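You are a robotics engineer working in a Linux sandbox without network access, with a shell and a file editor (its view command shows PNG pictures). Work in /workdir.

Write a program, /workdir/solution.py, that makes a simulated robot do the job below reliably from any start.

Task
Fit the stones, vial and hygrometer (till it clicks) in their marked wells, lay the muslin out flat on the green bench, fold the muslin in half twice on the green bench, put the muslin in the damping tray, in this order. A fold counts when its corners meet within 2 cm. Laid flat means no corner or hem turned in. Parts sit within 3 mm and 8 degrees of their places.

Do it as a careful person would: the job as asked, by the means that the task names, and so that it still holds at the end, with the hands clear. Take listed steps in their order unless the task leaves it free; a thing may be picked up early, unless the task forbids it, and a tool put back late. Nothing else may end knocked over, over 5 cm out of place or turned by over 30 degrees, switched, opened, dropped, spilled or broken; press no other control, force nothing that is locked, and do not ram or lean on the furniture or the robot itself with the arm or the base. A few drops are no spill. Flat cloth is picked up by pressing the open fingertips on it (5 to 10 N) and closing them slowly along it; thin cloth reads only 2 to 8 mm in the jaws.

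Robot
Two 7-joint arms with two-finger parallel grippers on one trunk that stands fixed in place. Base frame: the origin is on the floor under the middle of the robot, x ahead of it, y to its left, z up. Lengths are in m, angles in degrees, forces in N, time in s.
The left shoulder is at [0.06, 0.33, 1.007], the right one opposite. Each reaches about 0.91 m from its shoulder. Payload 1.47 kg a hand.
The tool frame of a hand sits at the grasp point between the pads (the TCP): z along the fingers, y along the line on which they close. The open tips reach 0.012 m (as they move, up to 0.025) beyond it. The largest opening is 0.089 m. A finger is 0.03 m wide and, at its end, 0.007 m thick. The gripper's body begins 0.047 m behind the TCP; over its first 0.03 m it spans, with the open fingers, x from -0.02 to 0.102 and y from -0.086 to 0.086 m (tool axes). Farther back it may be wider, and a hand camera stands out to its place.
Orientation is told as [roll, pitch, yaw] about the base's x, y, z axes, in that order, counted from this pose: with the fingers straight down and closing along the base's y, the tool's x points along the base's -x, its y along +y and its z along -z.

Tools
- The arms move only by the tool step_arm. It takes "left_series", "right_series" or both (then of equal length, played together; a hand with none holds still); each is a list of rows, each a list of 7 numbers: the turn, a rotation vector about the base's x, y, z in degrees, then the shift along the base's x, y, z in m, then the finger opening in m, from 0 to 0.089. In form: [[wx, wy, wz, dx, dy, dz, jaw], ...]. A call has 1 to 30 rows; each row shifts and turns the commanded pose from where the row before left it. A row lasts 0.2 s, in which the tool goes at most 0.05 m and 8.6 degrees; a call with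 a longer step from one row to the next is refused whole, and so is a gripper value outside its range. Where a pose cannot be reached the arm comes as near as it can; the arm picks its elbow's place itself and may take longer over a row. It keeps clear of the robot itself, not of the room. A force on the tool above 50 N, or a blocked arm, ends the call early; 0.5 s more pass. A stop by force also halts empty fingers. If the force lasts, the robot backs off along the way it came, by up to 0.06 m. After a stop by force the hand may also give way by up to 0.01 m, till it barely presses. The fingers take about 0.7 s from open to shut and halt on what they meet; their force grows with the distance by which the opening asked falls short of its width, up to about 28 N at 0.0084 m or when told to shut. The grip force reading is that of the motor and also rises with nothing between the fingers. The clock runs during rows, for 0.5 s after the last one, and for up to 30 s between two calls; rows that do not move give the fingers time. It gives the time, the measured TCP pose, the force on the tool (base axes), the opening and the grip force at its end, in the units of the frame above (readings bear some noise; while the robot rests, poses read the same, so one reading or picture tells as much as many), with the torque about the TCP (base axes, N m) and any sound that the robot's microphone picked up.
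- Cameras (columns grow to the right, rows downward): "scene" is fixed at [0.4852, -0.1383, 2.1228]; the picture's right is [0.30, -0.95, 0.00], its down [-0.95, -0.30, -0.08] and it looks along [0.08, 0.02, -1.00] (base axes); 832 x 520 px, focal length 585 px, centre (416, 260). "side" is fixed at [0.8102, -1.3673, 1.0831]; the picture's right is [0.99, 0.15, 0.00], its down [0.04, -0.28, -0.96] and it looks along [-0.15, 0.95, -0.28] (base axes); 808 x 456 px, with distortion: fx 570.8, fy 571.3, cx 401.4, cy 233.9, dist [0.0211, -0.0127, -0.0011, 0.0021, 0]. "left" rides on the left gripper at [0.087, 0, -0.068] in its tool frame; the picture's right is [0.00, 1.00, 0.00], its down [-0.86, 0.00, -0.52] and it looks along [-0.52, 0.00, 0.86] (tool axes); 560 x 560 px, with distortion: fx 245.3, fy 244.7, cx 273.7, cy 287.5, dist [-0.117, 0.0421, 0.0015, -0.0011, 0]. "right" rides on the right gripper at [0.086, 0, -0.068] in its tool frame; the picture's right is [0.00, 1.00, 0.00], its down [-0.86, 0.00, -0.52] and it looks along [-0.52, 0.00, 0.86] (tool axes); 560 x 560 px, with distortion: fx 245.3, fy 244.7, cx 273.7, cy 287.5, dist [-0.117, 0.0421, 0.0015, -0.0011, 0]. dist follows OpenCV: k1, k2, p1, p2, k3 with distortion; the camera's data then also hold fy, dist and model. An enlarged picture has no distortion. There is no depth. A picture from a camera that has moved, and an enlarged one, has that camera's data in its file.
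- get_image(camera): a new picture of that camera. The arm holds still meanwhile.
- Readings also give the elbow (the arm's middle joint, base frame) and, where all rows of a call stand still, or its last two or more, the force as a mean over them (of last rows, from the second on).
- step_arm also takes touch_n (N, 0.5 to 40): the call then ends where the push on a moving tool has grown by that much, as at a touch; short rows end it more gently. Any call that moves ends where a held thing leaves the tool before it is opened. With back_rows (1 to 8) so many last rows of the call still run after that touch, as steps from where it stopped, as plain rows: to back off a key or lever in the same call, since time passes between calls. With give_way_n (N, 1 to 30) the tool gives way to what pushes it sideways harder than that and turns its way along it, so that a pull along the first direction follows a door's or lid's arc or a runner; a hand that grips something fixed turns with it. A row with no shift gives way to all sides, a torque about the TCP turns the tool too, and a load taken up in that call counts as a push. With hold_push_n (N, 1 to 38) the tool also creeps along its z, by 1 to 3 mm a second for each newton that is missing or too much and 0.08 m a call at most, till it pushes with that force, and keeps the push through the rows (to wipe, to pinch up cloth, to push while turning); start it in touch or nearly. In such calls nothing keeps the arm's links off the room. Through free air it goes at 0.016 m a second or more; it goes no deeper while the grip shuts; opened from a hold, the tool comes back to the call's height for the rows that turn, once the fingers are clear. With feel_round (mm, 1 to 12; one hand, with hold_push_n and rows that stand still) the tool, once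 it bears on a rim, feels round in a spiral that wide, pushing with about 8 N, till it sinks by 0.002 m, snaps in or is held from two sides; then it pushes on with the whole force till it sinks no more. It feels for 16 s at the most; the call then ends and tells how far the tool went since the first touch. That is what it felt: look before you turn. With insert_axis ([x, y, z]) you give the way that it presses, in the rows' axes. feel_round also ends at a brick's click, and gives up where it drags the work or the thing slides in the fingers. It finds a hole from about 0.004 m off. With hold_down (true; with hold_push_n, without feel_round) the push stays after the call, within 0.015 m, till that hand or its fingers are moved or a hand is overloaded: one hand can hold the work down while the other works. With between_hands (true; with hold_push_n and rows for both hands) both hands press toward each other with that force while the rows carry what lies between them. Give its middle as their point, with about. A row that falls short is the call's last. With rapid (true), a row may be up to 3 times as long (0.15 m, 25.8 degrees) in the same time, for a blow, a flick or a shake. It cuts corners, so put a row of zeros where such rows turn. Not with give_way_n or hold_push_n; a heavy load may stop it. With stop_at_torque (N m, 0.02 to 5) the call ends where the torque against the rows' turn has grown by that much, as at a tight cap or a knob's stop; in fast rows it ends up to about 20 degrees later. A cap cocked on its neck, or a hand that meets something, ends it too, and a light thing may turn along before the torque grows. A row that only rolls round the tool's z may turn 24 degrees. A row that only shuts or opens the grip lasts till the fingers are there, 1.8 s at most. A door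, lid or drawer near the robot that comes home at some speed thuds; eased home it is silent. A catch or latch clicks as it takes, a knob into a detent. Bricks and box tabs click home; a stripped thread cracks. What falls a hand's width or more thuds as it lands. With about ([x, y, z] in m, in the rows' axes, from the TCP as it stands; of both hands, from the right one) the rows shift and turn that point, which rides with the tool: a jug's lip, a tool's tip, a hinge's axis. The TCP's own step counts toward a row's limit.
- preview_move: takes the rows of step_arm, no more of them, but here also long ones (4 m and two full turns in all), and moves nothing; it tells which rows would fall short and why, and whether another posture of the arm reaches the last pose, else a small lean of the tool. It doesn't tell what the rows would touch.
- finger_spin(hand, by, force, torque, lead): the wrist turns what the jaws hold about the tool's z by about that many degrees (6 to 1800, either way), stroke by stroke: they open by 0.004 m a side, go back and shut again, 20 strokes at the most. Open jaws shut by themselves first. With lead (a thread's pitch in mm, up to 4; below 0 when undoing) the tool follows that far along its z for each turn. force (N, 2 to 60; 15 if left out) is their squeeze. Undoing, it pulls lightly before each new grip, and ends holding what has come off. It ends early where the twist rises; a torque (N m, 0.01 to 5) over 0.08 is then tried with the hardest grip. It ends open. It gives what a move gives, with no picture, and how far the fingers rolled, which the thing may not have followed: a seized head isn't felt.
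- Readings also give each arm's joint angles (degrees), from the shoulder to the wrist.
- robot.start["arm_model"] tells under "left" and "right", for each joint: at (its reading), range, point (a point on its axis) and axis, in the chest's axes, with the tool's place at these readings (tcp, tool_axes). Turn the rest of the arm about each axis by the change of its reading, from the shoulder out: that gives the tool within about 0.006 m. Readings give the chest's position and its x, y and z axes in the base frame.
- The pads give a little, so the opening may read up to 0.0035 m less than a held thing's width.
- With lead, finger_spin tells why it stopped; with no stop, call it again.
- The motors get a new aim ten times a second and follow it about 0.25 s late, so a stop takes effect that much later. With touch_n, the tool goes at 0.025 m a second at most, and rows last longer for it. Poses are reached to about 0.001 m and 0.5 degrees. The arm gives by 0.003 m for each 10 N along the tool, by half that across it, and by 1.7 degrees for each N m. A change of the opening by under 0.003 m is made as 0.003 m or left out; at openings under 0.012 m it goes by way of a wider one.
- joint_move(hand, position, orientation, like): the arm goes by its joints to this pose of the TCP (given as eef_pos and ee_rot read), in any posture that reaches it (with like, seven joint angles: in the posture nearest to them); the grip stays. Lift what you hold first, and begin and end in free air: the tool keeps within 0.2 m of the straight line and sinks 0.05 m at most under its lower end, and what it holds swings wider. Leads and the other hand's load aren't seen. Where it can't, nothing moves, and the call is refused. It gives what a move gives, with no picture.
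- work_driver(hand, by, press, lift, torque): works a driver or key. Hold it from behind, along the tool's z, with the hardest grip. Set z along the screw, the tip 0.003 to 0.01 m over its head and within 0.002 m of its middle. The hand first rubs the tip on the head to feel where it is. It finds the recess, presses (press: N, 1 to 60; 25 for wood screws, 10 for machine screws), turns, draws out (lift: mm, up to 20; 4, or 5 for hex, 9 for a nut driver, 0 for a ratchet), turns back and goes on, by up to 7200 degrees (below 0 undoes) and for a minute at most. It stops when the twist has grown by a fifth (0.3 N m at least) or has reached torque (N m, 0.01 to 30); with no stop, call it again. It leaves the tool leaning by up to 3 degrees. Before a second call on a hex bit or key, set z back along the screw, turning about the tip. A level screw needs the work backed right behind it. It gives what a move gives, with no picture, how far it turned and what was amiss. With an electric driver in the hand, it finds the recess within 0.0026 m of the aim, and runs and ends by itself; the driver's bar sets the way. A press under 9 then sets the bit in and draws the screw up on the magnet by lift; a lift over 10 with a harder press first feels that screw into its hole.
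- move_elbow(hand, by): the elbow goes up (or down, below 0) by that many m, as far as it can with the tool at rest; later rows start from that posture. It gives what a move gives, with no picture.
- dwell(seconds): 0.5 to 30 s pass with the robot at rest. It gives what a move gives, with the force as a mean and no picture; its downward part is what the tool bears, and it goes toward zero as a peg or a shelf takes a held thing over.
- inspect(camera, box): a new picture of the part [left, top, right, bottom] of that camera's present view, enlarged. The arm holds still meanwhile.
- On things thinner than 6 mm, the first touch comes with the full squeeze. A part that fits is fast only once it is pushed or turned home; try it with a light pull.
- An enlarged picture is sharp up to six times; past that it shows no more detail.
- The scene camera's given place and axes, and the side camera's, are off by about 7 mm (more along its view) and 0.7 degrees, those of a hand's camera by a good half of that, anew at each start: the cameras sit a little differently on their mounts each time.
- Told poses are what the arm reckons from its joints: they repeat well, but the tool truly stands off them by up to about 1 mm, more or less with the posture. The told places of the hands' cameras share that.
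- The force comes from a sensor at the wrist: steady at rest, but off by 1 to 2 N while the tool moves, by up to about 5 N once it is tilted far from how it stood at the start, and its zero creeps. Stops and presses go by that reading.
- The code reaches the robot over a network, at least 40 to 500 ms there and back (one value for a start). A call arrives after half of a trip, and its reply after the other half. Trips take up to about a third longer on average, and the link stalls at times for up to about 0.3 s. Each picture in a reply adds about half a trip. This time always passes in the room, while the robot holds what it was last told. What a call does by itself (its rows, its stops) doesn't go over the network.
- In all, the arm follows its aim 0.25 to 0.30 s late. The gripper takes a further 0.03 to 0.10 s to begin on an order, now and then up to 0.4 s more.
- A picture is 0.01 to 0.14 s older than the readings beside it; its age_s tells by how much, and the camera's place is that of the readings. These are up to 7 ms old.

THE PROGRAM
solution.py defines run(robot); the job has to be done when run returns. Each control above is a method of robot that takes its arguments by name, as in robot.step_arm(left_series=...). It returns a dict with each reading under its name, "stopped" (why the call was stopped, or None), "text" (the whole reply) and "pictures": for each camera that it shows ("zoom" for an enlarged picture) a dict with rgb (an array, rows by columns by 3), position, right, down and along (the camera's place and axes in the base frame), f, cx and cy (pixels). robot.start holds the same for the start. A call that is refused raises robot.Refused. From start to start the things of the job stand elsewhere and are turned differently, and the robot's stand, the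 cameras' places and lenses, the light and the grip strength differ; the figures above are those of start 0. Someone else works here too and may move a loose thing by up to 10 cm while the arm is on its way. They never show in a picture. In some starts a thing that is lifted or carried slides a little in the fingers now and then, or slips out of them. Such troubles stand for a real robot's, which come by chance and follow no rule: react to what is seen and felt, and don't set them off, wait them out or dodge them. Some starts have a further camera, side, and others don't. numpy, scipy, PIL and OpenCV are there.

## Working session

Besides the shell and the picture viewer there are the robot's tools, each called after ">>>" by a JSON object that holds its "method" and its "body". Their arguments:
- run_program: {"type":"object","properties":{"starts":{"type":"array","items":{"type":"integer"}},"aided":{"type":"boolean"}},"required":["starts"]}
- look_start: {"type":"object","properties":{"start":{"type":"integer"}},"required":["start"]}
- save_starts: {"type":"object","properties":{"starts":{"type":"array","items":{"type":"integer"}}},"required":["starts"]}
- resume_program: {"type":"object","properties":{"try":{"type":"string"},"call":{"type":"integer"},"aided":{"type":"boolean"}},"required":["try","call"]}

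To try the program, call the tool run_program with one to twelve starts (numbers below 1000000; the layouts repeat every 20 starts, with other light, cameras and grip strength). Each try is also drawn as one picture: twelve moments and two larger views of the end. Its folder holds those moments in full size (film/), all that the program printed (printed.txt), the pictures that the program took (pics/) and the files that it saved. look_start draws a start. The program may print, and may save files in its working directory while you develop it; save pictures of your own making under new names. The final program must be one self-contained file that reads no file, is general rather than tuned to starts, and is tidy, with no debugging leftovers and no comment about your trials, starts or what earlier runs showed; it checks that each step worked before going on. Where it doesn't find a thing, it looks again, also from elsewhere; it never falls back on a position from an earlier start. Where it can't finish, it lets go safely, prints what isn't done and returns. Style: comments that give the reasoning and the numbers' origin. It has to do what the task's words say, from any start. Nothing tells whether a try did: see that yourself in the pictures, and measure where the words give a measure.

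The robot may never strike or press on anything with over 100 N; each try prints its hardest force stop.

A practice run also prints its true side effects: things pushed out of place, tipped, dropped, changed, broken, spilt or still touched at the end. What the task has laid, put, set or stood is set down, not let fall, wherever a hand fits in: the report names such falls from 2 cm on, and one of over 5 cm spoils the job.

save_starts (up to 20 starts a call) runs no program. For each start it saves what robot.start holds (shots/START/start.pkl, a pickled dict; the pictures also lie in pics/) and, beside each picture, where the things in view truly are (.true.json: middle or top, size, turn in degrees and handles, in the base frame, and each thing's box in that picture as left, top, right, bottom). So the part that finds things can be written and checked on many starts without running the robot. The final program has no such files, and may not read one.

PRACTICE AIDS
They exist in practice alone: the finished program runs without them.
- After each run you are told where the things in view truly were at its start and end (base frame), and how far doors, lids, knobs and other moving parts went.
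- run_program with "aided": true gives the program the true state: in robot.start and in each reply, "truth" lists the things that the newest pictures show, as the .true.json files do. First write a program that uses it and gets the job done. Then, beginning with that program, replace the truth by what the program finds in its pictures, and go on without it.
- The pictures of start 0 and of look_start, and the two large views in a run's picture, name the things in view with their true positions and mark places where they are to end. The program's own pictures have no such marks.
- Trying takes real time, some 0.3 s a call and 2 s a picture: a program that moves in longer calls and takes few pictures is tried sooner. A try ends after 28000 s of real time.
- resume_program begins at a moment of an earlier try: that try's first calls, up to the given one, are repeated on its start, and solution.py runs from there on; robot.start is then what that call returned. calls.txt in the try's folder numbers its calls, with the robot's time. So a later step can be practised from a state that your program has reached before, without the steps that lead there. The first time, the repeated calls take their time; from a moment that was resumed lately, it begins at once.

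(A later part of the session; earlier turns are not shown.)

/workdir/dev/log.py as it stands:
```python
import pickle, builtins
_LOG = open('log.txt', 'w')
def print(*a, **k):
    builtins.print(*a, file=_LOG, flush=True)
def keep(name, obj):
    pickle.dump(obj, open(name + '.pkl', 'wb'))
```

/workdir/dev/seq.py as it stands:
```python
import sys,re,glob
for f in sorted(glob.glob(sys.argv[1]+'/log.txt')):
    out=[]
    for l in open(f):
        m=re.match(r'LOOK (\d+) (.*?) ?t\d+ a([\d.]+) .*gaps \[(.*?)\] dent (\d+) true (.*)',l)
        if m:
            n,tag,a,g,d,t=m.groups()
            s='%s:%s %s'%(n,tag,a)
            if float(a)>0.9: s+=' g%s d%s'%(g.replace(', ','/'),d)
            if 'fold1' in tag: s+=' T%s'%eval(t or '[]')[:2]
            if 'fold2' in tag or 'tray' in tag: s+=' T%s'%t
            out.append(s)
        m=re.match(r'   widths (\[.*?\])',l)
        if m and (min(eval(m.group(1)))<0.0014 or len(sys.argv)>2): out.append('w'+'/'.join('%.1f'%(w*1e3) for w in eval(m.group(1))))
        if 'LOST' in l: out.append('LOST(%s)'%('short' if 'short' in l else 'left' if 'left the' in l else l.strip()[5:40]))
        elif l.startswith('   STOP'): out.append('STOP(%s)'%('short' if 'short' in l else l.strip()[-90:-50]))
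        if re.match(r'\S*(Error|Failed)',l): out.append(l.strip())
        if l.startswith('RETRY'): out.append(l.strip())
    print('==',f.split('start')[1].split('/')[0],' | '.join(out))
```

>>> {"method": "run_program", "body": {"starts": [312,313,314,315,316,317,318,319,320,321,322,323], "aided": true}}

```text
start 312: the program ran to its end; ended at 545 s after 315 calls; force stops 0; side effects: none; picture: runs/036_start312/film.png
truly, at the start (base frame, m): damping tray middle [0.431, -0.475, 0.745], turned -1.0 degrees; clay stone middle [0.374, -0.583, 0.749], turned 179.0 degrees; clay stone middle [0.375, -0.515, 0.749], turned 179.0 degrees; clay stone middle [0.377, -0.447, 0.749], turned 179.0 degrees; water vial middle [0.486, -0.476, 0.774], turned 179.0 degrees; hygrometer middle [0.484, -0.576, 0.748], turned -1.0 degrees; muslin middle [0.507, 0.242, 0.751], its own corners [[0.534, 0.263, 0.731], [0.602, 0.261, 0.751], [0.459, 0.203, 0.755], [0.366, 0.22, 0.732]], 18% lying open; green bench top [0.58, -0.18, 0.73], turned -90.0 degrees; damper top [0.43, -0.518, 0.737], turned -1.0 degrees
truly, at the end (base frame, m): damping tray middle [0.428, -0.476, 0.745], turned -2.0 degrees; clay stone middle [0.426, -0.344, 0.749], turned 170.0 degrees; clay stone middle [0.382, -0.343, 0.749], turned 177.0 degrees; clay stone middle [0.337, -0.34, 0.749], turned 177.0 degrees; water vial middle [0.468, -0.347, 0.774], turned 177.0 degrees; hygrometer middle [0.522, -0.349, 0.748], turned -3.0 degrees; muslin middle [0.435, -0.527, 0.739], its own corners [[0.538, -0.471, 0.741], [0.526, -0.462, 0.741], [0.534, -0.471, 0.738], [0.54, -0.479, 0.738]], 26% lying open; green bench top [0.58, -0.18, 0.73], turned -90.0 degrees;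 damper top [0.426, -0.519, 0.737], turned -2.0 degrees

start 313: the program ran to its end; ended at 713 s after 381 calls; force stops 0; side effects: none; picture: runs/036_start313/film.png
truly, at the start (base frame, m): damping tray middle [0.435, -0.273, 0.745], turned -164.0 degrees; clay stone middle [0.457, -0.152, 0.749], turned 16.0 degrees; clay stone middle [0.476, -0.217, 0.749], turned 16.0 degrees; clay stone middle [0.495, -0.283, 0.749], turned 16.0 degrees; water vial middle [0.382, -0.289, 0.774], turned 16.0 degrees; hygrometer middle [0.354, -0.193, 0.748], turned -164.0 degrees; muslin middle [0.633, 0.373, 0.752], its own corners [[0.651, 0.393, 0.731], [0.721, 0.415, 0.756], [0.578, 0.352, 0.787], [0.493, 0.357, 0.731]], 16% lying open; green bench top [0.63, -0.13, 0.73], turned -90.0 degrees; damper top [0.423, -0.232, 0.737], turned -164.0 degrees
truly, at the end (base frame, m): damping tray middle [0.435, -0.273, 0.745], turned -164.0 degrees; clay stone middle [0.479, -0.397, 0.749], turned 16.0 degrees; clay stone middle [0.522, -0.384, 0.749], turned 16.0 degrees; clay stone middle [0.564, -0.372, 0.749], turned 16.0 degrees; water vial middle [0.438, -0.409, 0.774], turned 16.0 degrees; hygrometer middle [0.387, -0.424, 0.748], turned -164.0 degrees; muslin middle [0.401, -0.221, 0.74], its own corners [[0.422, -0.11, 0.748], [0.43, -0.11, 0.738], [0.441, -0.114, 0.739], [0.427, -0.11, 0.738]], 26% lying open; green bench top [0.63, -0.13, 0.73], turned -90.0 degrees; damper top [0.423, -0.232, 0.737], turned -164.0 degrees

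start 314: the program ran to its end; ended at 601 s after 324 calls; force stops 0; side effects: none; picture: runs/036_start314/film.png
truly, at the start (base frame, m): damping tray middle [0.369, -0.479, 0.745], turned -168.0 degrees; clay stone middle [0.399, -0.36, 0.749], turned 12.0 degrees; clay stone middle [0.414, -0.426, 0.749], turned 12.0 degrees; clay stone middle [0.428, -0.493, 0.749], turned 12.0 degrees; water vial middle [0.315, -0.491, 0.774], turned 12.0 degrees; hygrometer middle [0.294, -0.393, 0.748], turned -168.0 degrees; muslin middle [0.623, 0.28, 0.749], its own corners [[0.653, 0.292, 0.731], [0.725, 0.307, 0.743], [0.57, 0.294, 0.754], [0.515, 0.328, 0.731]], 20% lying open; green bench top [0.58, -0.23, 0.73], turned -90.0 degrees; damper top [0.36, -0.437, 0.737], turned -168.0 degrees; filter flannel middle [0.675, -0.703, 0.75], its own corners [[0.663, -0.708, 0.731], [0.598, -0.79, 0.74], [0.628, -0.791, 0.771], [0.797, -0.641, 0.731]], 26% lying open
truly, at the end (base frame, m): damping tray middle [0.369, -0.479, 0.745], turned -168.0 degrees; clay stone middle [0.405, -0.605, 0.749], turned 13.0 degrees; clay stone middle [0.448, -0.596, 0.749], turned 13.0 degrees; clay stone middle [0.491, -0.587, 0.749], turned 13.0 degrees; water vial middle [0.363, -0.615, 0.774], turned 13.0 degrees; hygrometer middle [0.311, -0.626, 0.748], turned -167.0 degrees; muslin middle [0.345, -0.433, 0.739], its own corners [[0.384, -0.326, 0.738], [0.387, -0.327, 0.743], [0.391, -0.328, 0.742], [0.395, -0.326, 0.739]], 26% lying open; green bench top [0.58, -0.23, 0.73], turned -90.0 degrees; damper top [0.36, -0.437, 0.737], turned -168.0 degrees

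start 315: the program ran to its end; ended at 1376 s after 692 calls; force stops 0; side effects: none; picture: runs/036_start315/film.png
truly, at the start (base frame, m): damping tray middle [0.499, -0.283, 0.745], turned 99.0 degrees; clay stone middle [0.616, -0.32, 0.749], turned -81.0 degrees; clay stone middle [0.549, -0.331, 0.749], turned -81.0 degrees; clay stone middle [0.482, -0.342, 0.749], turned -81.0 degrees; water vial middle [0.49, -0.229, 0.774], turned -81.0 degrees; hygrometer middle [0.589, -0.213, 0.748], turned 99.0 degrees; muslin middle [0.613, 0.293, 0.752], its own corners [[0.632, 0.317, 0.731], [0.703, 0.342, 0.756], [0.551, 0.276, 0.775], [0.476, 0.233, 0.731]], 18% lying open; green bench top [0.63, -0.13, 0.73], turned -90.0 degrees; damper top [0.541, -0.276, 0.737], turned 99.0 degrees
truly, at the end (base frame, m): damping tray middle [0.499, -0.286, 0.745], turned 99.0 degrees; clay stone middle [0.372, -0.315, 0.749], turned -81.0 degrees; clay stone middle [0.378, -0.358, 0.749], turned -81.0 degrees; clay stone middle [0.385, -0.401, 0.749], turned -81.0 degrees; water vial middle [0.364, -0.272, 0.774], turned -81.0 degrees; hygrometer middle [0.356, -0.22, 0.748], turned 99.0 degrees; muslin middle [0.518, -0.262, 0.741], its own corners [[0.548, -0.16, 0.763], [0.552, -0.16, 0.763], [0.551, -0.16, 0.762], [0.539, -0.163, 0.759]], 25% lying open; green bench top [0.63, -0.13, 0.73], turned -90.0 degrees; damper top [0.541, -0.279, 0.737], turned 99.0 degrees

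start 316: the program ran to its end; ended at 731 s after 408 calls; force stops 0; side effects: none; picture: runs/036_start316/film.png
truly, at the start (base frame, m): damping tray middle [0.413, -0.336, 0.745], turned 161.0 degrees; clay stone middle [0.501, -0.25, 0.749], turned -19.0 degrees; clay stone middle [0.479, -0.315, 0.749], turned -19.0 degrees; clay stone middle [0.456, -0.379, 0.749], turned -19.0 degrees; water vial middle [0.361, -0.318, 0.774], turned -19.0 degrees; hygrometer middle [0.394, -0.224, 0.748], turned 161.0 degrees; muslin middle [0.638, 0.257, 0.752], its own corners [[0.615, 0.309, 0.733], [0.7, 0.322, 0.753], [0.578, 0.211, 0.758], [0.513, 0.207, 0.731]], 18% lying open; green bench top [0.58, -0.18, 0.73], turned -90.0 degrees; damper top [0.427, -0.295, 0.737], turned 161.0 degrees
truly, at the end (base frame, m): damping tray middle [0.412, -0.337, 0.745], turned 161.0 degrees; clay stone middle [0.377, -0.463, 0.749], turned -19.0 degrees; clay stone middle [0.419, -0.478, 0.749], turned -19.0 degrees; clay stone middle [0.461, -0.492, 0.749], turned -19.0 degrees; water vial middle [0.337, -0.449, 0.774], turned -19.0 degrees; hygrometer middle [0.286, -0.432, 0.748], turned 161.0 degrees; muslin middle [0.417, -0.291, 0.74], its own corners [[0.521, -0.233, 0.738], [0.52, -0.232, 0.738], [0.514, -0.225, 0.738], [0.504, -0.229, 0.744]], 26% lying open; green bench top [0.58, -0.18, 0.73], turned -90.0 degrees; damper top [0.426, -0.296, 0.737], turned 161.0 degrees

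start 317: the program ran to its end; ended at 970 s after 559 calls; force stops 0; side effects: none; picture: runs/036_start317/film.png
truly, at the start (base frame, m): damping tray middle [0.5, -0.389, 0.745], turned -82.0 degrees; clay stone middle [0.383, -0.349, 0.749], turned 98.0 degrees; clay stone middle [0.451, -0.34, 0.749], turned 98.0 degrees; clay stone middle [0.518, -0.331, 0.749], turned 98.0 degrees; water vial middle [0.507, -0.443, 0.774], turned 98.0 degrees; hygrometer middle [0.408, -0.457, 0.748], turned -82.0 degrees; muslin middle [0.63, 0.257, 0.749], its own corners [[0.654, 0.265, 0.731], [0.725, 0.252, 0.753], [0.591, 0.29, 0.742], [0.504, 0.283, 0.731]], 20% lying open; green bench top [0.68, -0.23, 0.73], turned -90.0 degrees; damper top [0.457, -0.395, 0.737], turned -82.0 degrees
truly, at the end (base frame, m): damping tray middle [0.5, -0.389, 0.745], turned -82.0 degrees; clay stone middle [0.629, -0.364, 0.749], turned 98.0 degrees; clay stone middle [0.623, -0.32, 0.749], turned 98.0 degrees; clay stone middle [0.617, -0.275, 0.749], turned 98.0 degrees; water vial middle [0.634, -0.406, 0.774], turned 98.0 degrees; hygrometer middle [0.642, -0.458, 0.748], turned -82.0 degrees; muslin middle [0.665, 0.068, 0.734], its own corners [[0.525, 0.243, 0.736], [0.684, 0.217, 0.733], [0.687, -0.049, 0.736], [0.536, -0.102, 0.731]], 69% lying open; green bench top [0.68, -0.23, 0.73], turned -90.0 degrees; damper top [0.457, -0.395, 0.737], turned -82.0 degrees; cork tip stand middle [0.835, 0.025, 0.568], turned 90.0 degrees; cake board middle [0.61, 0.045, 0.55], turned 90.0 degrees

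start 318: the program ran to its end; ended at 1415 s after 606 calls; force stops 0; side effects: none; picture: runs/036_start318/film.png
truly, at the start (base frame, m): damping tray middle [0.449, -0.397, 0.745], turned 159.0 degrees; clay stone middle [0.54, -0.314, 0.749], turned -21.0 degrees; clay stone middle [0.515, -0.378, 0.749], turned -21.0 degrees; clay stone middle [0.491, -0.441, 0.749], turned -21.0 degrees; water vial middle [0.398, -0.378, 0.774], turned -21.0 degrees; hygrometer middle [0.433, -0.284, 0.748], turned 159.0 degrees; muslin middle [0.539, 0.19, 0.753], its own corners [[0.557, 0.221, 0.733], [0.634, 0.226, 0.763], [0.509, 0.154, 0.758], [0.401, 0.141, 0.731]], 17% lying open; green bench top [0.58, -0.23, 0.73], turned -90.0 degrees; damper top [0.464, -0.357, 0.737], turned 159.0 degrees
truly, at the end (base frame, m): damping tray middle [0.449, -0.398, 0.745], turned 159.0 degrees; clay stone middle [0.409, -0.523, 0.749], turned -21.0 degrees; clay stone middle [0.451, -0.538, 0.749], turned -21.0 degrees; clay stone middle [0.492, -0.554, 0.749], turned -21.0 degrees; water vial middle [0.369, -0.507, 0.774], turned -21.0 degrees; hygrometer middle [0.32, -0.488, 0.748], turned 159.0 degrees; muslin middle [0.583, 0.088, 0.732], its own corners [[0.42, -0.084, 0.735], [0.406, 0.244, 0.731], [0.75, 0.264, 0.731], [0.765, -0.06, 0.731]], 97% lying open; green bench top [0.58, -0.23, 0.73], turned -90.0 degrees; damper top [0.464, -0.357, 0.737], turned 159.0 degrees; filter flannel middle [0.675, -0.703, 0.75], its own corners [[0.663, -0.708, 0.731], [0.598, -0.79, 0.74], [0.628, -0.791, 0.771], [0.797, -0.641, 0.731]], 26% lying open

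start 319: the program ran to its end; ended at 1310 s after 628 calls; force stops 0; side effects: none; picture: runs/036_start319/film.png
truly, at the start (base frame, m): damping tray middle [0.474, -0.303, 0.745], turned -84.0 degrees; clay stone middle [0.359, -0.26, 0.749], turned 96.0 degrees; clay stone middle [0.426, -0.253, 0.749], turned 96.0 degrees; clay stone middle [0.494, -0.246, 0.749], turned 96.0 degrees; water vial middle [0.48, -0.358, 0.774], turned 96.0 degrees; hygrometer middle [0.38, -0.369, 0.748], turned -84.0 degrees; muslin middle [0.538, 0.326, 0.75], its own corners [[0.548, 0.359, 0.734], [0.629, 0.355, 0.752], [0.511, 0.272, 0.741], [0.413, 0.349, 0.731]], 16% lying open; green bench top [0.63, -0.13, 0.73], turned -90.0 degrees; damper top [0.431, -0.308, 0.737], turned -84.0 degrees
truly, at the end (base frame, m): damping tray middle [0.474, -0.306, 0.745], turned -83.0 degrees; clay stone middle [0.603, -0.282, 0.749], turned 97.0 degrees; clay stone middle [0.598, -0.239, 0.749], turned 97.0 degrees; clay stone middle [0.593, -0.195, 0.749], turned 97.0 degrees; water vial middle [0.608, -0.325, 0.774], turned 97.0 degrees; hygrometer middle [0.614, -0.377, 0.748], turned -83.0 degrees; muslin middle [0.597, 0.109, 0.735], its own corners [[0.745, -0.08, 0.731], [0.754, 0.214, 0.731], [0.535, 0.217, 0.731], [0.419, 0.003, 0.731]], 83% lying open; green bench top [0.63, -0.13, 0.73], turned -90.0 degrees; damper top [0.431, -0.311, 0.737], turned -83.0 degrees

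start 320: the program ran to its end; ended at 508 s after 301 calls; force stops 0; side effects: none; picture: runs/036_start320/film.png
truly, at the start (base frame, m): damping tray middle [0.473, -0.455, 0.745], turned -3.0 degrees; clay stone middle [0.413, -0.562, 0.749], turned 177.0 degrees; clay stone middle [0.416, -0.494, 0.749], turned 177.0 degrees; clay stone middle [0.419, -0.427, 0.749], turned 177.0 degrees; water vial middle [0.528, -0.458, 0.774], turned 177.0 degrees; hygrometer middle [0.523, -0.558, 0.748], turned -3.0 degrees; muslin middle [0.637, 0.291, 0.752], its own corners [[0.654, 0.315, 0.734], [0.727, 0.339, 0.746], [0.583, 0.263, 0.768], [0.489, 0.279, 0.734]], 21% lying open; green bench top [0.68, -0.18, 0.73], turned -90.0 degrees; damper top [0.471, -0.498, 0.737], turned -3.0 degrees
truly, at the end (base frame, m): damping tray middle [0.468, -0.457, 0.745], turned -4.0 degrees; clay stone middle [0.47, -0.326, 0.749], turned 176.0 degrees; clay stone middle [0.426, -0.322, 0.749], turned 176.0 degrees; clay stone middle [0.382, -0.319, 0.749], turned 176.0 degrees; water vial middle [0.513, -0.328, 0.774], turned 176.0 degrees; hygrometer middle [0.565, -0.333, 0.748], turned -4.0 degrees; muslin middle [0.466, -0.496, 0.739], its own corners [[0.555, -0.424, 0.743], [0.563, -0.426, 0.742], [0.561, -0.427, 0.741], [0.559, -0.426, 0.739]], 25% lying open; green bench top [0.68, -0.18, 0.73], turned -90.0 degrees; damper top [0.465, -0.5, 0.737], turned -4.0 degrees

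start 321: the program ran to its end; ended at 1163 s after 551 calls; force stops 0; side effects: none; picture: runs/036_start321/film.png
truly, at the start (base frame, m): damping tray middle [0.417, -0.452, 0.745], turned -1.0 degrees; clay stone middle [0.361, -0.561, 0.749], turned 179.0 degrees; clay stone middle [0.362, -0.493, 0.749], turned 179.0 degrees; clay stone middle [0.363, -0.425, 0.749], turned 179.0 degrees; water vial middle [0.472, -0.453, 0.774], turned 179.0 degrees; hygrometer middle [0.471, -0.553, 0.748], turned -1.0 degrees; muslin middle [0.603, 0.324, 0.752], its own corners [[0.617, 0.384, 0.731], [0.698, 0.327, 0.743], [0.575, 0.279, 0.753], [0.521, 0.374, 0.731]], 16% lying open; green bench top [0.58, -0.18, 0.73], turned -90.0 degrees; damper top [0.417, -0.495, 0.737], turned -1.0 degrees; filter flannel middle [0.675, -0.653, 0.75], its own corners [[0.663, -0.658, 0.731], [0.598, -0.74, 0.74], [0.628, -0.741, 0.771], [0.797, -0.591, 0.731]], 26% lying open
truly, at the end (base frame, m): damping tray middle [0.417, -0.452, 0.745], turned -1.0 degrees; clay stone middle [0.411, -0.322, 0.749], turned 179.0 degrees; clay stone middle [0.367, -0.321, 0.749], turned 179.0 degrees; clay stone middle [0.323, -0.32, 0.749], turned 179.0 degrees; water vial middle [0.454, -0.321, 0.774], turned 179.0 degrees; hygrometer middle [0.507, -0.323, 0.748], turned -1.0 degrees; muslin middle [0.535, 0.186, 0.742], its own corners [[0.679, 0.21, 0.749], [0.544, 0.17, 0.762], [0.46, 0.065, 0.735], [0.472, 0.09, 0.757]], 29% lying open; green bench top [0.58, -0.18, 0.73], turned -90.0 degrees; damper top [0.417, -0.495, 0.737], turned -1.0 degrees

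start 322: the program ran to its end; ended at 563 s after 298 calls; force stops 0; side effects: none; picture: runs/036_start322/film.png
truly, at the start (base frame, m): damping tray middle [0.374, -0.443, 0.745], turned -172.0 degrees; clay stone middle [0.414, -0.326, 0.749], turned 8.0 degrees; clay stone middle [0.423, -0.394, 0.749], turned 8.0 degrees; clay stone middle [0.432, -0.461, 0.749], turned 8.0 degrees; water vial middle [0.32, -0.45, 0.774], turned 8.0 degrees; hygrometer middle [0.306, -0.351, 0.748], turned -172.0 degrees; muslin middle [0.534, 0.27, 0.747], its own corners [[0.589, 0.259, 0.731], [0.632, 0.229, 0.74], [0.479, 0.326, 0.746], [0.42, 0.321, 0.731]], 23% lying open; green bench top [0.58, -0.18, 0.73], turned -90.0 degrees; damper top [0.368, -0.4, 0.737], turned -172.0 degrees
truly, at the end (base frame, m): damping tray middle [0.373, -0.443, 0.745], turned -172.0 degrees; clay stone middle [0.399, -0.571, 0.749], turned 8.0 degrees; clay stone middle [0.443, -0.566, 0.749], turned 8.0 degrees; clay stone middle [0.486, -0.561, 0.749], turned 8.0 degrees; water vial middle [0.357, -0.577, 0.774], turned 16.0 degrees; hygrometer middle [0.303, -0.584, 0.748], turned -172.0 degrees; muslin middle [0.363, -0.406, 0.74], its own corners [[0.441, -0.316, 0.738], [0.423, -0.311, 0.741], [0.429, -0.314, 0.738], [0.447, -0.328, 0.738]], 27% lying open; green bench top [0.58, -0.18, 0.73], turned -90.0 degrees; damper top [0.368, -0.4, 0.737], turned -172.0 degrees

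start 323: the program ran to its end; ended at 1073 s after 578 calls; force stops 0; side effects: none; picture: runs/036_start323/film.png
truly, at the start (base frame, m): damping tray middle [0.383, -0.423, 0.745], turned -22.0 degrees; clay stone middle [0.292, -0.505, 0.749], turned 158.0 degrees; clay stone middle [0.317, -0.442, 0.749], turned 158.0 degrees; clay stone middle [0.342, -0.379, 0.749], turned 158.0 degrees; water vial middle [0.435, -0.443, 0.774], turned 158.0 degrees; hygrometer middle [0.398, -0.536, 0.748], turned -22.0 degrees; muslin middle [0.52, 0.327, 0.753], its own corners [[0.535, 0.359, 0.737], [0.61, 0.338, 0.753], [0.448, 0.284, 0.757], [0.379, 0.327, 0.733]], 15% lying open; green bench top [0.58, -0.18, 0.73], turned -90.0 degrees; damper top [0.368, -0.463, 0.737], turned -22.0 degrees; filter flannel middle [0.675, -0.653, 0.75], its own corners [[0.663, -0.658, 0.731], [0.598, -0.74, 0.74], [0.628, -0.741, 0.771], [0.797, -0.591, 0.731]], 26% lying open
truly, at the end (base frame, m): damping tray middle [0.383, -0.423, 0.745], turned -22.0 degrees; clay stone middle [0.424, -0.298, 0.749], turned 158.0 degrees; clay stone middle [0.384, -0.282, 0.749], turned 158.0 degrees; clay stone middle [0.343, -0.266, 0.749], turned 158.0 degrees; water vial middle [0.465, -0.315, 0.774], turned 158.0 degrees; hygrometer middle [0.514, -0.334, 0.748], turned -22.0 degrees; muslin middle [0.483, 0.097, 0.732], its own corners [[0.323, -0.087, 0.737], [0.636, -0.043, 0.736], [0.634, 0.281, 0.742], [0.31, 0.266, 0.732]], 97% lying open; green bench top [0.58, -0.18, 0.73], turned -90.0 degrees; damper top [0.368, -0.463, 0.737], turned -22.0 degrees; cork tip stand middle [0.735, 0.075, 0.568], turned 90.0 degrees
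```

```bash
cd /workdir; python dev/seq.py 'runs/036*'; grep -E "excess|inside|LOOK.*(fold|tray)" runs/036*/log.txt | sed 's/runs.036_start//; s/.log.txt//' | cut -c1-170
```

```text
== 312 1: 0.18 | 2:one 0.39 | 3:rough< 0.60 | 4:rough< 0.56 | 5:hem> 0.86 | 6:flip< 0.72 | 7:hem> 1.00 g3/7/0/3 d3 | 8:fold1 0.51 T[4, 5] | 9:fold2 0.27 T[8, 8, 10, 14, 17, 21] | 10:tray 0.24 T[5, 9, 10, 12, 15, 22]
== 313 1: 0.16 | 2:one 0.27 | 3:one 0.40 | 4:rough< 0.50 | 5:rough> 0.56 | w2.0/0.0 | 6: 0.57 | w2.0/0.0 | 7: 0.56 | 8:quart< 0.87 | 9:flip> 0.64 | 10:hem< 0.94 g4/4/10/7 d9 | 11:ironfl 1.01 g5/3/1/5 d4 | 12:fold1 0.52 T[1, 7] | 13:fold2 0.27 T[3, 11, 12, 13, 14, 22] | 14:tray 0.25 T[3, 11, 12, 13, 15, 21]
== 314 1: 0.20 | 2:one 0.33 | 3:rough> 0.54 | 4:rough< 0.90 | 5:flip> 0.73 | 6:hem< 1.00 g8/9/7/3 d5 | 7:ironfr 1.00 g8/5/7/3 d5 | 8:ironnr 1.01 g3/5/7/5 d5 | 9:fold1 0.52 T[2, 5] | 10:fold2 0.27 T[4, 5, 6, 12, 14, 17] | 11:tray 0.24 T[4, 5, 6, 8, 9, 11]
== 315 1: 0.18 | 2:one 0.38 | 3:rough> 0.64 | 4:hem< 1.00 g2/5/4/1 d5 | 5:fold1 0.50 T[2, 11] | 6:fold2 0.27 T[4, 9, 11, 13, 17, 21] | 7:tray 0.25 T[3, 4, 5, 21, 23, 25] | 8: 0.25 | 9:one 0.13 | 10:one 0.28 | w0.0/2.7 | 11: 0.27 | 12:rough> 0.26 | 13:rough> 0.35 | STOP(ow 6 (left hand): the held thing left th) | w0.0/0.0 | 14: 0.36 | 15:rough< 0.32 | 16:one 0.40 | 17:rough> 0.36 | 18:rough< 0.51 | 19:rough> 0.50 | 20:rough< 0.78 | 21:hem< 0.78 | 22:hem> 0.84 | 23:flip< 0.70 | 24:hem> 0.98 g7/8/0/22 d3 | 25:ironnl 0.99 g9/8/0/15 d3 | 26:ironnl 0.99 g9/7/1/13 d3 | 27:ironnr 0.98 g0/7/1/13 d2 | 28:flip< 0.72 | 29:hem> 0.96 g2/7/4/5 d5 | 30:hem< 0.99 g1/6/11/2 d3 | 31:ironfl 0.99 g1/6/6/3 d3 | 32:fold1 0.51 T[2, 32] | 33:fold2 0.26 T[4, 5, 7, 44, 48, 50] | 34:tray 0.24 T[1, 3, 4, 10, 13, 14]
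== 316 1: 0.18 | 2:one 0.31 | 3:rough> 0.35 | 4:rough> 0.49 | 5:rough< 0.74 | 6:quart> 0.94 g2/3/33/6 d16 | 7:ironfl 0.95 g2/3/32/7 d13 | 8:hem< 0.96 g0/1/33/9 d15 | 9:ironfl 0.97 g0/1/34/9 d14 | 10:ironnl 0.97 g0/1/35/5 d16 | 11:flip> 0.75 | STOP(w 1 (right hand): the held thing left th) | w2.1/0.0 | 12: 0.73 | 13:hem< 1.00 g0/7/5/31 d5 | 14:ironnl 1.01 g1/7/5/0 d4 | 15:fold1 0.51 T[2, 6] | 16:fold2 0.27 T[5, 9, 11, 14, 17, 21] | 17:tray 0.25 T[1, 9, 11, 12, 17, 18]
== 317 1: 0.21 | 2:one 0.37 | 3:rough< 0.43 | w0.0/2.1 | 4: 0.44 | 5:rough< 0.40 | 6:rough> 0.78 | 7:quart> 0.96 g4/9/14/12 d13 | 8:ironfl 0.98 g4/7/11/8 d10 | 9:ironfl 0.98 g3/7/11/8 d10 | 10:ironnl 0.98 g4/7/11/2 d10 | 11:hem< 0.97 g0/4/17/4 d13 | 12:ironfl 0.97 g0/4/16/4 d11 | 13:flip> 0.77 | 14:hem< 0.99 g21/4/4/5 d8 | 15:ironnr 0.97 g13/4/6/4 d12 | 16:ironnr 0.97 g15/5/6/3 d12 | 17:hem> 0.95 g5/6/1/8 d5 | 18:flip< 0.74 | 19:hem> 0.98 g7/12/0/7 d3 | 20:ironfr 0.98 g6/11/0/7 d4 | 21:hem< 0.95 g4/14/3/1 d6 | 22:ironfr 0.96 g4/9/2/1 d6 | 23:ironfr 0.96 g4/8/2/2 d6 | 24:quart> 0.98 g4/5/10/6 d10 | 25:ironfl 0.97 g5/5/17/5 d10 | 26:hem< 0.96 g9/8/11/0 d6 | 27:ironfl 0.96 g10/8/9/0 d7 | 28:ironnr 0.96 g10/7/9/0 d8
== 318 1: 0.18 | 2:one 0.40 | 3:rough> 0.49 | 4:rough< 0.76 | 5:quart> 0.97 g19/10/10/4 d10 | 6:ironnr 0.99 g2/5/9/3 d3 | 7:ironfl 0.99 g2/6/11/4 d4 | 8:hem< 0.95 g0/10/12/10 d6 | 9:ironfl 0.98 g0/7/11/12 d4 | 10:ironnl 0.97 g0/9/7/6 d3 | 11:ironfr 0.97 g0/1/7/6 d3 | 12:hem> 0.99 g1/6/10/4 d3 | 13:ironfl 0.99 g1/5/12/5 d4 | 14:hem< 1.01 g2/4/10/2 d2 | 15:ironfl 1.00 g2/4/13/3 d3 | 16:flip> 0.75 | 17:hem< 1.01 g3/6/3/33 d7 | 18:ironnl 1.00 g3/5/3/29 d3 | 19:ironnl 1.01 g3/6/3/4 d2 | 20:fold1 0.52 T[1, 13] | 21:fold2 0.27 T[6, 8, 11, 31, 39, 41] | 22:tray 0.27 T[5, 11, 12, 31, 40, 42] | 23: 0.27 | 24:one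 0.32 | 25:rough> 0.43 | 26:rough< 0.71 | 27:quart> 0.94 g25/13/3/9 d9 | 28:ironnr 0.91 g20/8/7/6 d15 | 29:flip< 0.77 | 30:hem> 0.98 g7/10/0/9 d4 | 31:ironfr 0.98 g7/5/1/9 d4
== 319 1: 0.16 | 2:one 0.20 | 3:one 0.45 | 4:rough> 0.34 | 5:rough< 0.45 | 6:rough> 0.96 g11/6/4/14 d8 | 7:ironnl 0.97 g13/6/6/9 d7 | 8:ironnr 0.95 g0/5/6/8 d6 | 9:ironnl 0.96 g0/5/6/9 d6 | 10:flip< 0.75 | 11:hem> 1.00 g3/3/0/3 d3 | 12:fold1 0.51 T[4, 9] | 13:fold2 0.26 T[5, 8, 9, 14, 15, 17] | 14:tray 0.25 T[2, 7, 7, 9, 12, 14] | 15: 0.25 | 16:one 0.26 | 17:one 0.42 | 18:rough> 0.43 | 19:rough> 0.39 | 20:rough> 0.38 | 21:one 0.49 | 22:rough> 0.76 | 23:hem< 0.98 g9/1/29/0 d8 | 24:ironfl 0.99 g9/1/7/1 d8 | 25:ironnr 1.00 g6/0/8/0 d6 | 26:fold1 0.51 T[27, 35] | 27:fold2 0.27 T[14, 18, 24, 36, 46, 54] | 28:tray 0.25 T[13, 19, 21, 23, 23, 23] | 29: 0.25 | 30:one 0.20 | 31:one 0.53 | 32:rough< 0.53 | 33:rough> 0.83 | 34:hem< 0.88
== 320 1: 0.21 | 2:one 0.37 | 3:rough> 0.57 | 4:hem< 1.00 g6/20/6/0 d17 | 5:flip> 0.75 | 6:hem< 1.03 g3/6/1/5 d2 | 7:fold1 0.53 T[1, 4] | 8:fold2 0.27 T[4, 4, 5, 12, 13, 15] | 9:tray 0.24 T[2, 3, 5, 6, 7, 8]
== 321 1: 0.16 | 2:one 0.21 | 3:one 0.37 | 4:rough> 0.67 | 5:rough< 0.77 | 6:hem> 0.92 g6/19/4/17 d17 | 7:flip< 0.64 | 8:rough< 0.48 | 9:rough> 0.36 | 10:rough< 0.37 | 11:one 0.31 | 12:rough> 0.43 | 13:rough< 0.76 | 14:rough> 0.55 | 15:hem< 0.93 g4/16/11/31 d3 | 16:flip> 0.69 | 17:hem> 0.63 | 18:rough> 0.53 | STOP(w 1 (right hand): the held thing left th) | w2.0/0.0 | 19: 0.49 | 20:one 0.35 | 21:rough< 0.37 | 22:rough> 0.33 | 23: 0.33 | 24:one 0.28 | 25: 0.26 | 26:rough< 0.26 | STOP(w 1 (right hand): the held thing left th) | w3.3/0.0 | 27: 0.28 | 28:one 0.31
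== 322 1: 0.24 | 2:one 0.33 | 3:rough> 0.70 | 4:hem< 0.99 g3/16/6/0 d10 | 5:ironfr 0.99 g2/15/6/0 d9 | 6:flip> 0.76 | 7:hem< 1.02 g1/5/4/2 d3 | 8:fold1 0.52 T[4, 5] | 9:fold2 0.27 T[4, 15, 17, 19, 27, 29] | 10:tray 0.25 T[7, 12, 13, 19, 23, 30]
== 323 1: 0.16 | 2:one 0.20 | 3:one 0.34 | 4:rough> 0.37 | 5:rough> 0.44 | 6:rough< 0.64 | 7:quart> 0.96 g16/3/1/16 d18 | 8:flip< 0.75 | 9:hem> 1.00 g2/25/0/5 d4 | 10:ironfr 0.99 g3/24/0/5 d5 | 11:hem< 1.00 g1/21/4/5 d4 | 12:ironfr 1.00 g2/18/2/5 d4 | 13:ironfr 1.01 g0/18/0/5 d5 | 14:flip> 0.67 | 15:hem< 0.91 g0/10/14/0 d9 | 16:flip> 0.67 | 17:hem< 1.02 g3/20/5/1 d3 | 18:ironfr 1.01 g4/18/6/1 d4 | 19:flip> 0.66 | 20:hem< 0.85 | 21:flip> 0.66 | 22:hem< 1.01 g3/24/6/1 d7 | 23:ironfr 1.01 g0/20/4/1 d5 | 24:ironfr 1.01 g0/20/3/1 d4 | 25:flip> 0.66 | 26:hem< 0.90 | 27:flip> 0.68 | 28:hem< 1.00 g2/21/4/1 d6
312:LOOK 8 fold1 t442 a0.51 0.5 size [166, 168, 361, 353] gaps [1, 3, 0, 1] dent 2 true [4, 5, 345, 347, 350, 352]
312:   excess [[1.0, 8.0], [3.0, 0.0]]
312:LOOK 9 fold2 t505 a0.27 0.26 size [168, 176, 181, 187] gaps [1, 9, 7, 7] dent 1 true [8, 8, 10, 14, 17, 21]
312:   excess [[2.0, 4.0], [11.0, 10.0]]
312:LOOK 10 tray t543 a0.24 0.26 size [170, 159, 171, 178] gaps [5, 4, 5, 7] dent 2 true [5, 9, 10, 12, 15, 22]
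312:   inside 0.002
312:   excess [[5.0, -6.0], [-7.0, 2.0]]
313:LOOK 12 fold1 t614 a0.52 0.5 size [177, 182, 337, 338] gaps [5, 1, 7, 0] dent 3 true [1, 7, 331, 331, 332, 332]
313:   excess [[0.0, 6.0], [5.0, 7.0]]
313:LOOK 13 fold2 t674 a0.27 0.27 size [171, 178, 176, 190] gaps [2, 4, 13, 2] dent 2 true [3, 11, 12, 13, 14, 22]
313:   excess [[5.0, -0.0], [12.0, 13.0]]
313:LOOK 14 tray t711 a0.25 0.26 size [165, 173, 167, 186] gaps [6, 5, 14, 4] dent 2 true [3, 11, 12, 13, 15, 21]
313:   inside -0.004
313:   excess [[-1.0, -10.0], [8.0, 10.0]]
314:LOOK 9 fold1 t483 a0.52 0.52 size [179, 181, 341, 334] gaps [3, 3, 5, 2] dent 4 true [2, 5, 329, 331, 333, 335]
314:   excess [[3.0, 10.0], [5.0, 3.0]]
314:LOOK 10 fold2 t554 a0.27 0.26 size [173, 172, 179, 181] gaps [1, 4, 3, 3] dent 1 true [4, 5, 6, 12, 14, 17]
314:   excess [[8.0, 3.0], [6.0, 4.0]]
314:LOOK 11 tray t599 a0.24 0.26 size [164, 170, 166, 178] gaps [4, 3, 2, 2] dent 2 true [4, 5, 6, 8, 9, 11]
314:   inside 0.001
314:   excess [[-2.0, -10.0], [4.0, 1.0]]
315:LOOK 5 fold1 t384 a0.50 0.5 size [167, 165, 354, 353] gaps [0, 6, 4, 0] dent 4 true [2, 11, 345, 347, 351, 353]
315:   excess [[2.0, 1.0], [-0.0, 0.0]]
315:LOOK 6 fold2 t451 a0.27 0.27 size [168, 184, 182, 179] gaps [2, 6, 13, 1] dent 3 true [4, 9, 11, 13, 17, 21]
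315:   excess [[3.0, 6.0], [18.0, 3.0]]
315:LOOK 7 tray t492 a0.25 0.26 size [157, 182, 175, 176] gaps [6, 7, 13, 10] dent 3 true [3, 4, 5, 21, 23, 25]
315:   inside -0.004
315:LOOK 32 fold1 t1268 a0.51 0.5 size [168, 167, 360, 353] gaps [1, 6, 4, 0] dent 2 true [2, 32, 332, 334, 354, 356]
315:   excess [[3.0, 7.0], [1.0, -0.0]]
315:LOOK 33 fold2 t1337 a0.26 0.26 size [166, 174, 180, 176] gaps [1, 3, 4, 2] dent 1 true [4, 5, 7, 44, 48, 50]
315:   excess [[0.0, 4.0], [9.0, -0.0]]
315:LOOK 34 tray t1375 a0.24 0.25 size [159, 173, 173, 175] gaps [11, 2, 10, 14] dent 2 true [1, 3, 4, 10, 13, 14]
315:   inside -0.006
316:LOOK 15 fold1 t616 a0.51 0.5 size [176, 180, 340, 335] gaps [0, 7, 4, 1] dent 3 true [2, 6, 329, 331, 335, 337]
316:   excess [[-0.0, 9.0], [3.0, 4.0]]
316:LOOK 16 fold2 t690 a0.27 0.27 size [173, 181, 179, 179] gaps [1, 7, 5, 4] dent 1 true [5, 9, 11, 14, 17, 21]
316:   excess [[7.0, 3.0], [15.0, 2.0]]
316:LOOK 17 tray t730 a0.25 0.26 size [160, 176, 180, 174] gaps [12, 4, 7, 5] dent 1 true [1, 9, 11, 12, 17, 18]
316:   inside 0.012
316:   excess [[-6.0, 4.0], [11.0, -3.0]]
318:LOOK 20 fold1 t973 a0.52 0.51 size [171, 169, 360, 355] gaps [1, 5, 0, 2] dent 1 true [1, 13, 349, 349, 353, 353]
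318:   excess [[6.0, 7.0], [4.0, 2.0]]
318:LOOK 21 fold2 t1042 a0.27 0.27 size [171, 178, 180, 191] gaps [2, 1, 20, 2] dent 3 true [6, 8, 11, 31, 39, 41]
318:   excess [[5.0, 4.0], [13.0, 14.0]]
318:LOOK 22 tray t1092 a0.27 0.28 size [190, 162, 176, 189] gaps [10, 4, 25, 8] dent 4 true [5, 11, 12, 31, 40, 42]
318:   inside -0.005
319:LOOK 12 fold1 t518 a0.51 0.49 size [177, 178, 339, 336] gaps [1, 2, 1, 0] dent 1 true [4, 9, 330, 331, 332, 333]
319:   excess [[1.0, 8.0], [1.0, 5.0]]
319:LOOK 13 fold2 t588 a0.26 0.26 size [172, 171, 179, 182] gaps [1, 3, 3, 2] dent 1 true [5, 8, 9, 14, 15, 17]
319:   excess [[6.0, 2.0], [6.0, 6.0]]
319:LOOK 14 tray t625 a0.25 0.26 size [162, 173, 170, 183] gaps [4, 4, 10, 9] dent 2 true [2, 7, 7, 9, 12, 14]
319:   inside -0.009
319:LOOK 26 fold1 t993 a0.51 0.5 size [168, 167, 355, 360] gaps [0, 2, 10, 0] dent 2 true [27, 35, 314, 333, 338, 358]
319:   excess [[3.0, 2.0], [1.0, 7.0]]
319:LOOK 27 fold2 t1055 a0.27 0.26 size [166, 177, 181, 182] gaps [1, 3, 7, 1] dent 4 true [14, 18, 24, 36, 46, 54]
319:   excess [[1.0, 5.0], [12.0, 6.0]]
319:LOOK 28 tray t1094 a0.25 0.26 size [158, 179, 169, 185] gaps [5, 4, 10, 7] dent 1 true [13, 19, 21, 23, 23, 23]
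319:   inside -0.008
320:LOOK 7 fold1 t408 a0.53 0.51 size [173, 169, 359, 358] gaps [1, 6, 4, 0] dent 2 true [1, 4, 353, 353, 357, 357]
320:   excess [[7.0, 6.0], [4.0, 5.0]]
320:LOOK 8 fold2 t467 a0.27 0.26 size [170, 176, 182, 183] gaps [1, 5, 4, 3] dent 1 true [4, 4, 5, 12, 13, 15]
320:   excess [[5.0, 6.0], [10.0, 6.0]]
320:LOOK 9 tray t507 a0.24 0.25 size [165, 159, 170, 174] gaps [5, 1, 3, 4] dent 1 true [2, 3, 5, 6, 7, 8]
320:   inside 0.023
320:   excess [[-0.0, -6.0], [-7.0, -2.0]]
322:LOOK 8 fold1 t458 a0.52 0.52 size [168, 172, 356, 361] gaps [0, 6, 4, 2] dent 2 true [4, 5, 352, 355, 357, 360]
322:   excess [[2.0, 3.0], [6.0, 8.0]]
322:LOOK 9 fold2 t520 a0.27 0.27 size [167, 175, 180, 195] gaps [2, 4, 10, 6] dent 1 true [4, 15, 17, 19, 27, 29]
322:   excess [[2.0, 3.0], [10.0, 19.0]]
322:LOOK 10 tray t560 a0.25 0.27 size [158, 174, 167, 192] gaps [7, 6, 12, 6] dent 2 true [7, 12, 13, 19, 23, 30]
322:   inside 0.014
322:   excess [[-8.0, -9.0], [9.0, 15.0]]
```

```bash
cd /workdir && wc -l src/*.py && cat build.sh && ls runs | tail -30
```

```text
  240 src/a_arms.py
  181 src/b_eyes.py
  139 src/c_tray.py
   43 src/d_parts.py
  100 src/e_bench.py
  168 src/f_fit.py
  102 src/g_sheet.py
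  238 src/h_cloth.py
  216 src/i_flatten.py
  156 src/j_fold.py
   36 src/k_run.py
 1619 total
#!/bin/sh
cat dev/log.py src/[a-k]_*.py dev/report.py > solution.py; python -m py_compile solution.py
022_start307
022_start308
022_start309
022_start310
022_start311
023_start306
024_start300
025_start306
026_start300
027_start306
028_start300
029_start300
030_start300
031_start300
032_start300
033_start300
034_start300
035_start300
036_start312
036_start313
036_start314
036_start315
036_start316
036_start317
036_start318
036_start319
036_start320
036_start321
036_start322
036_start323
```

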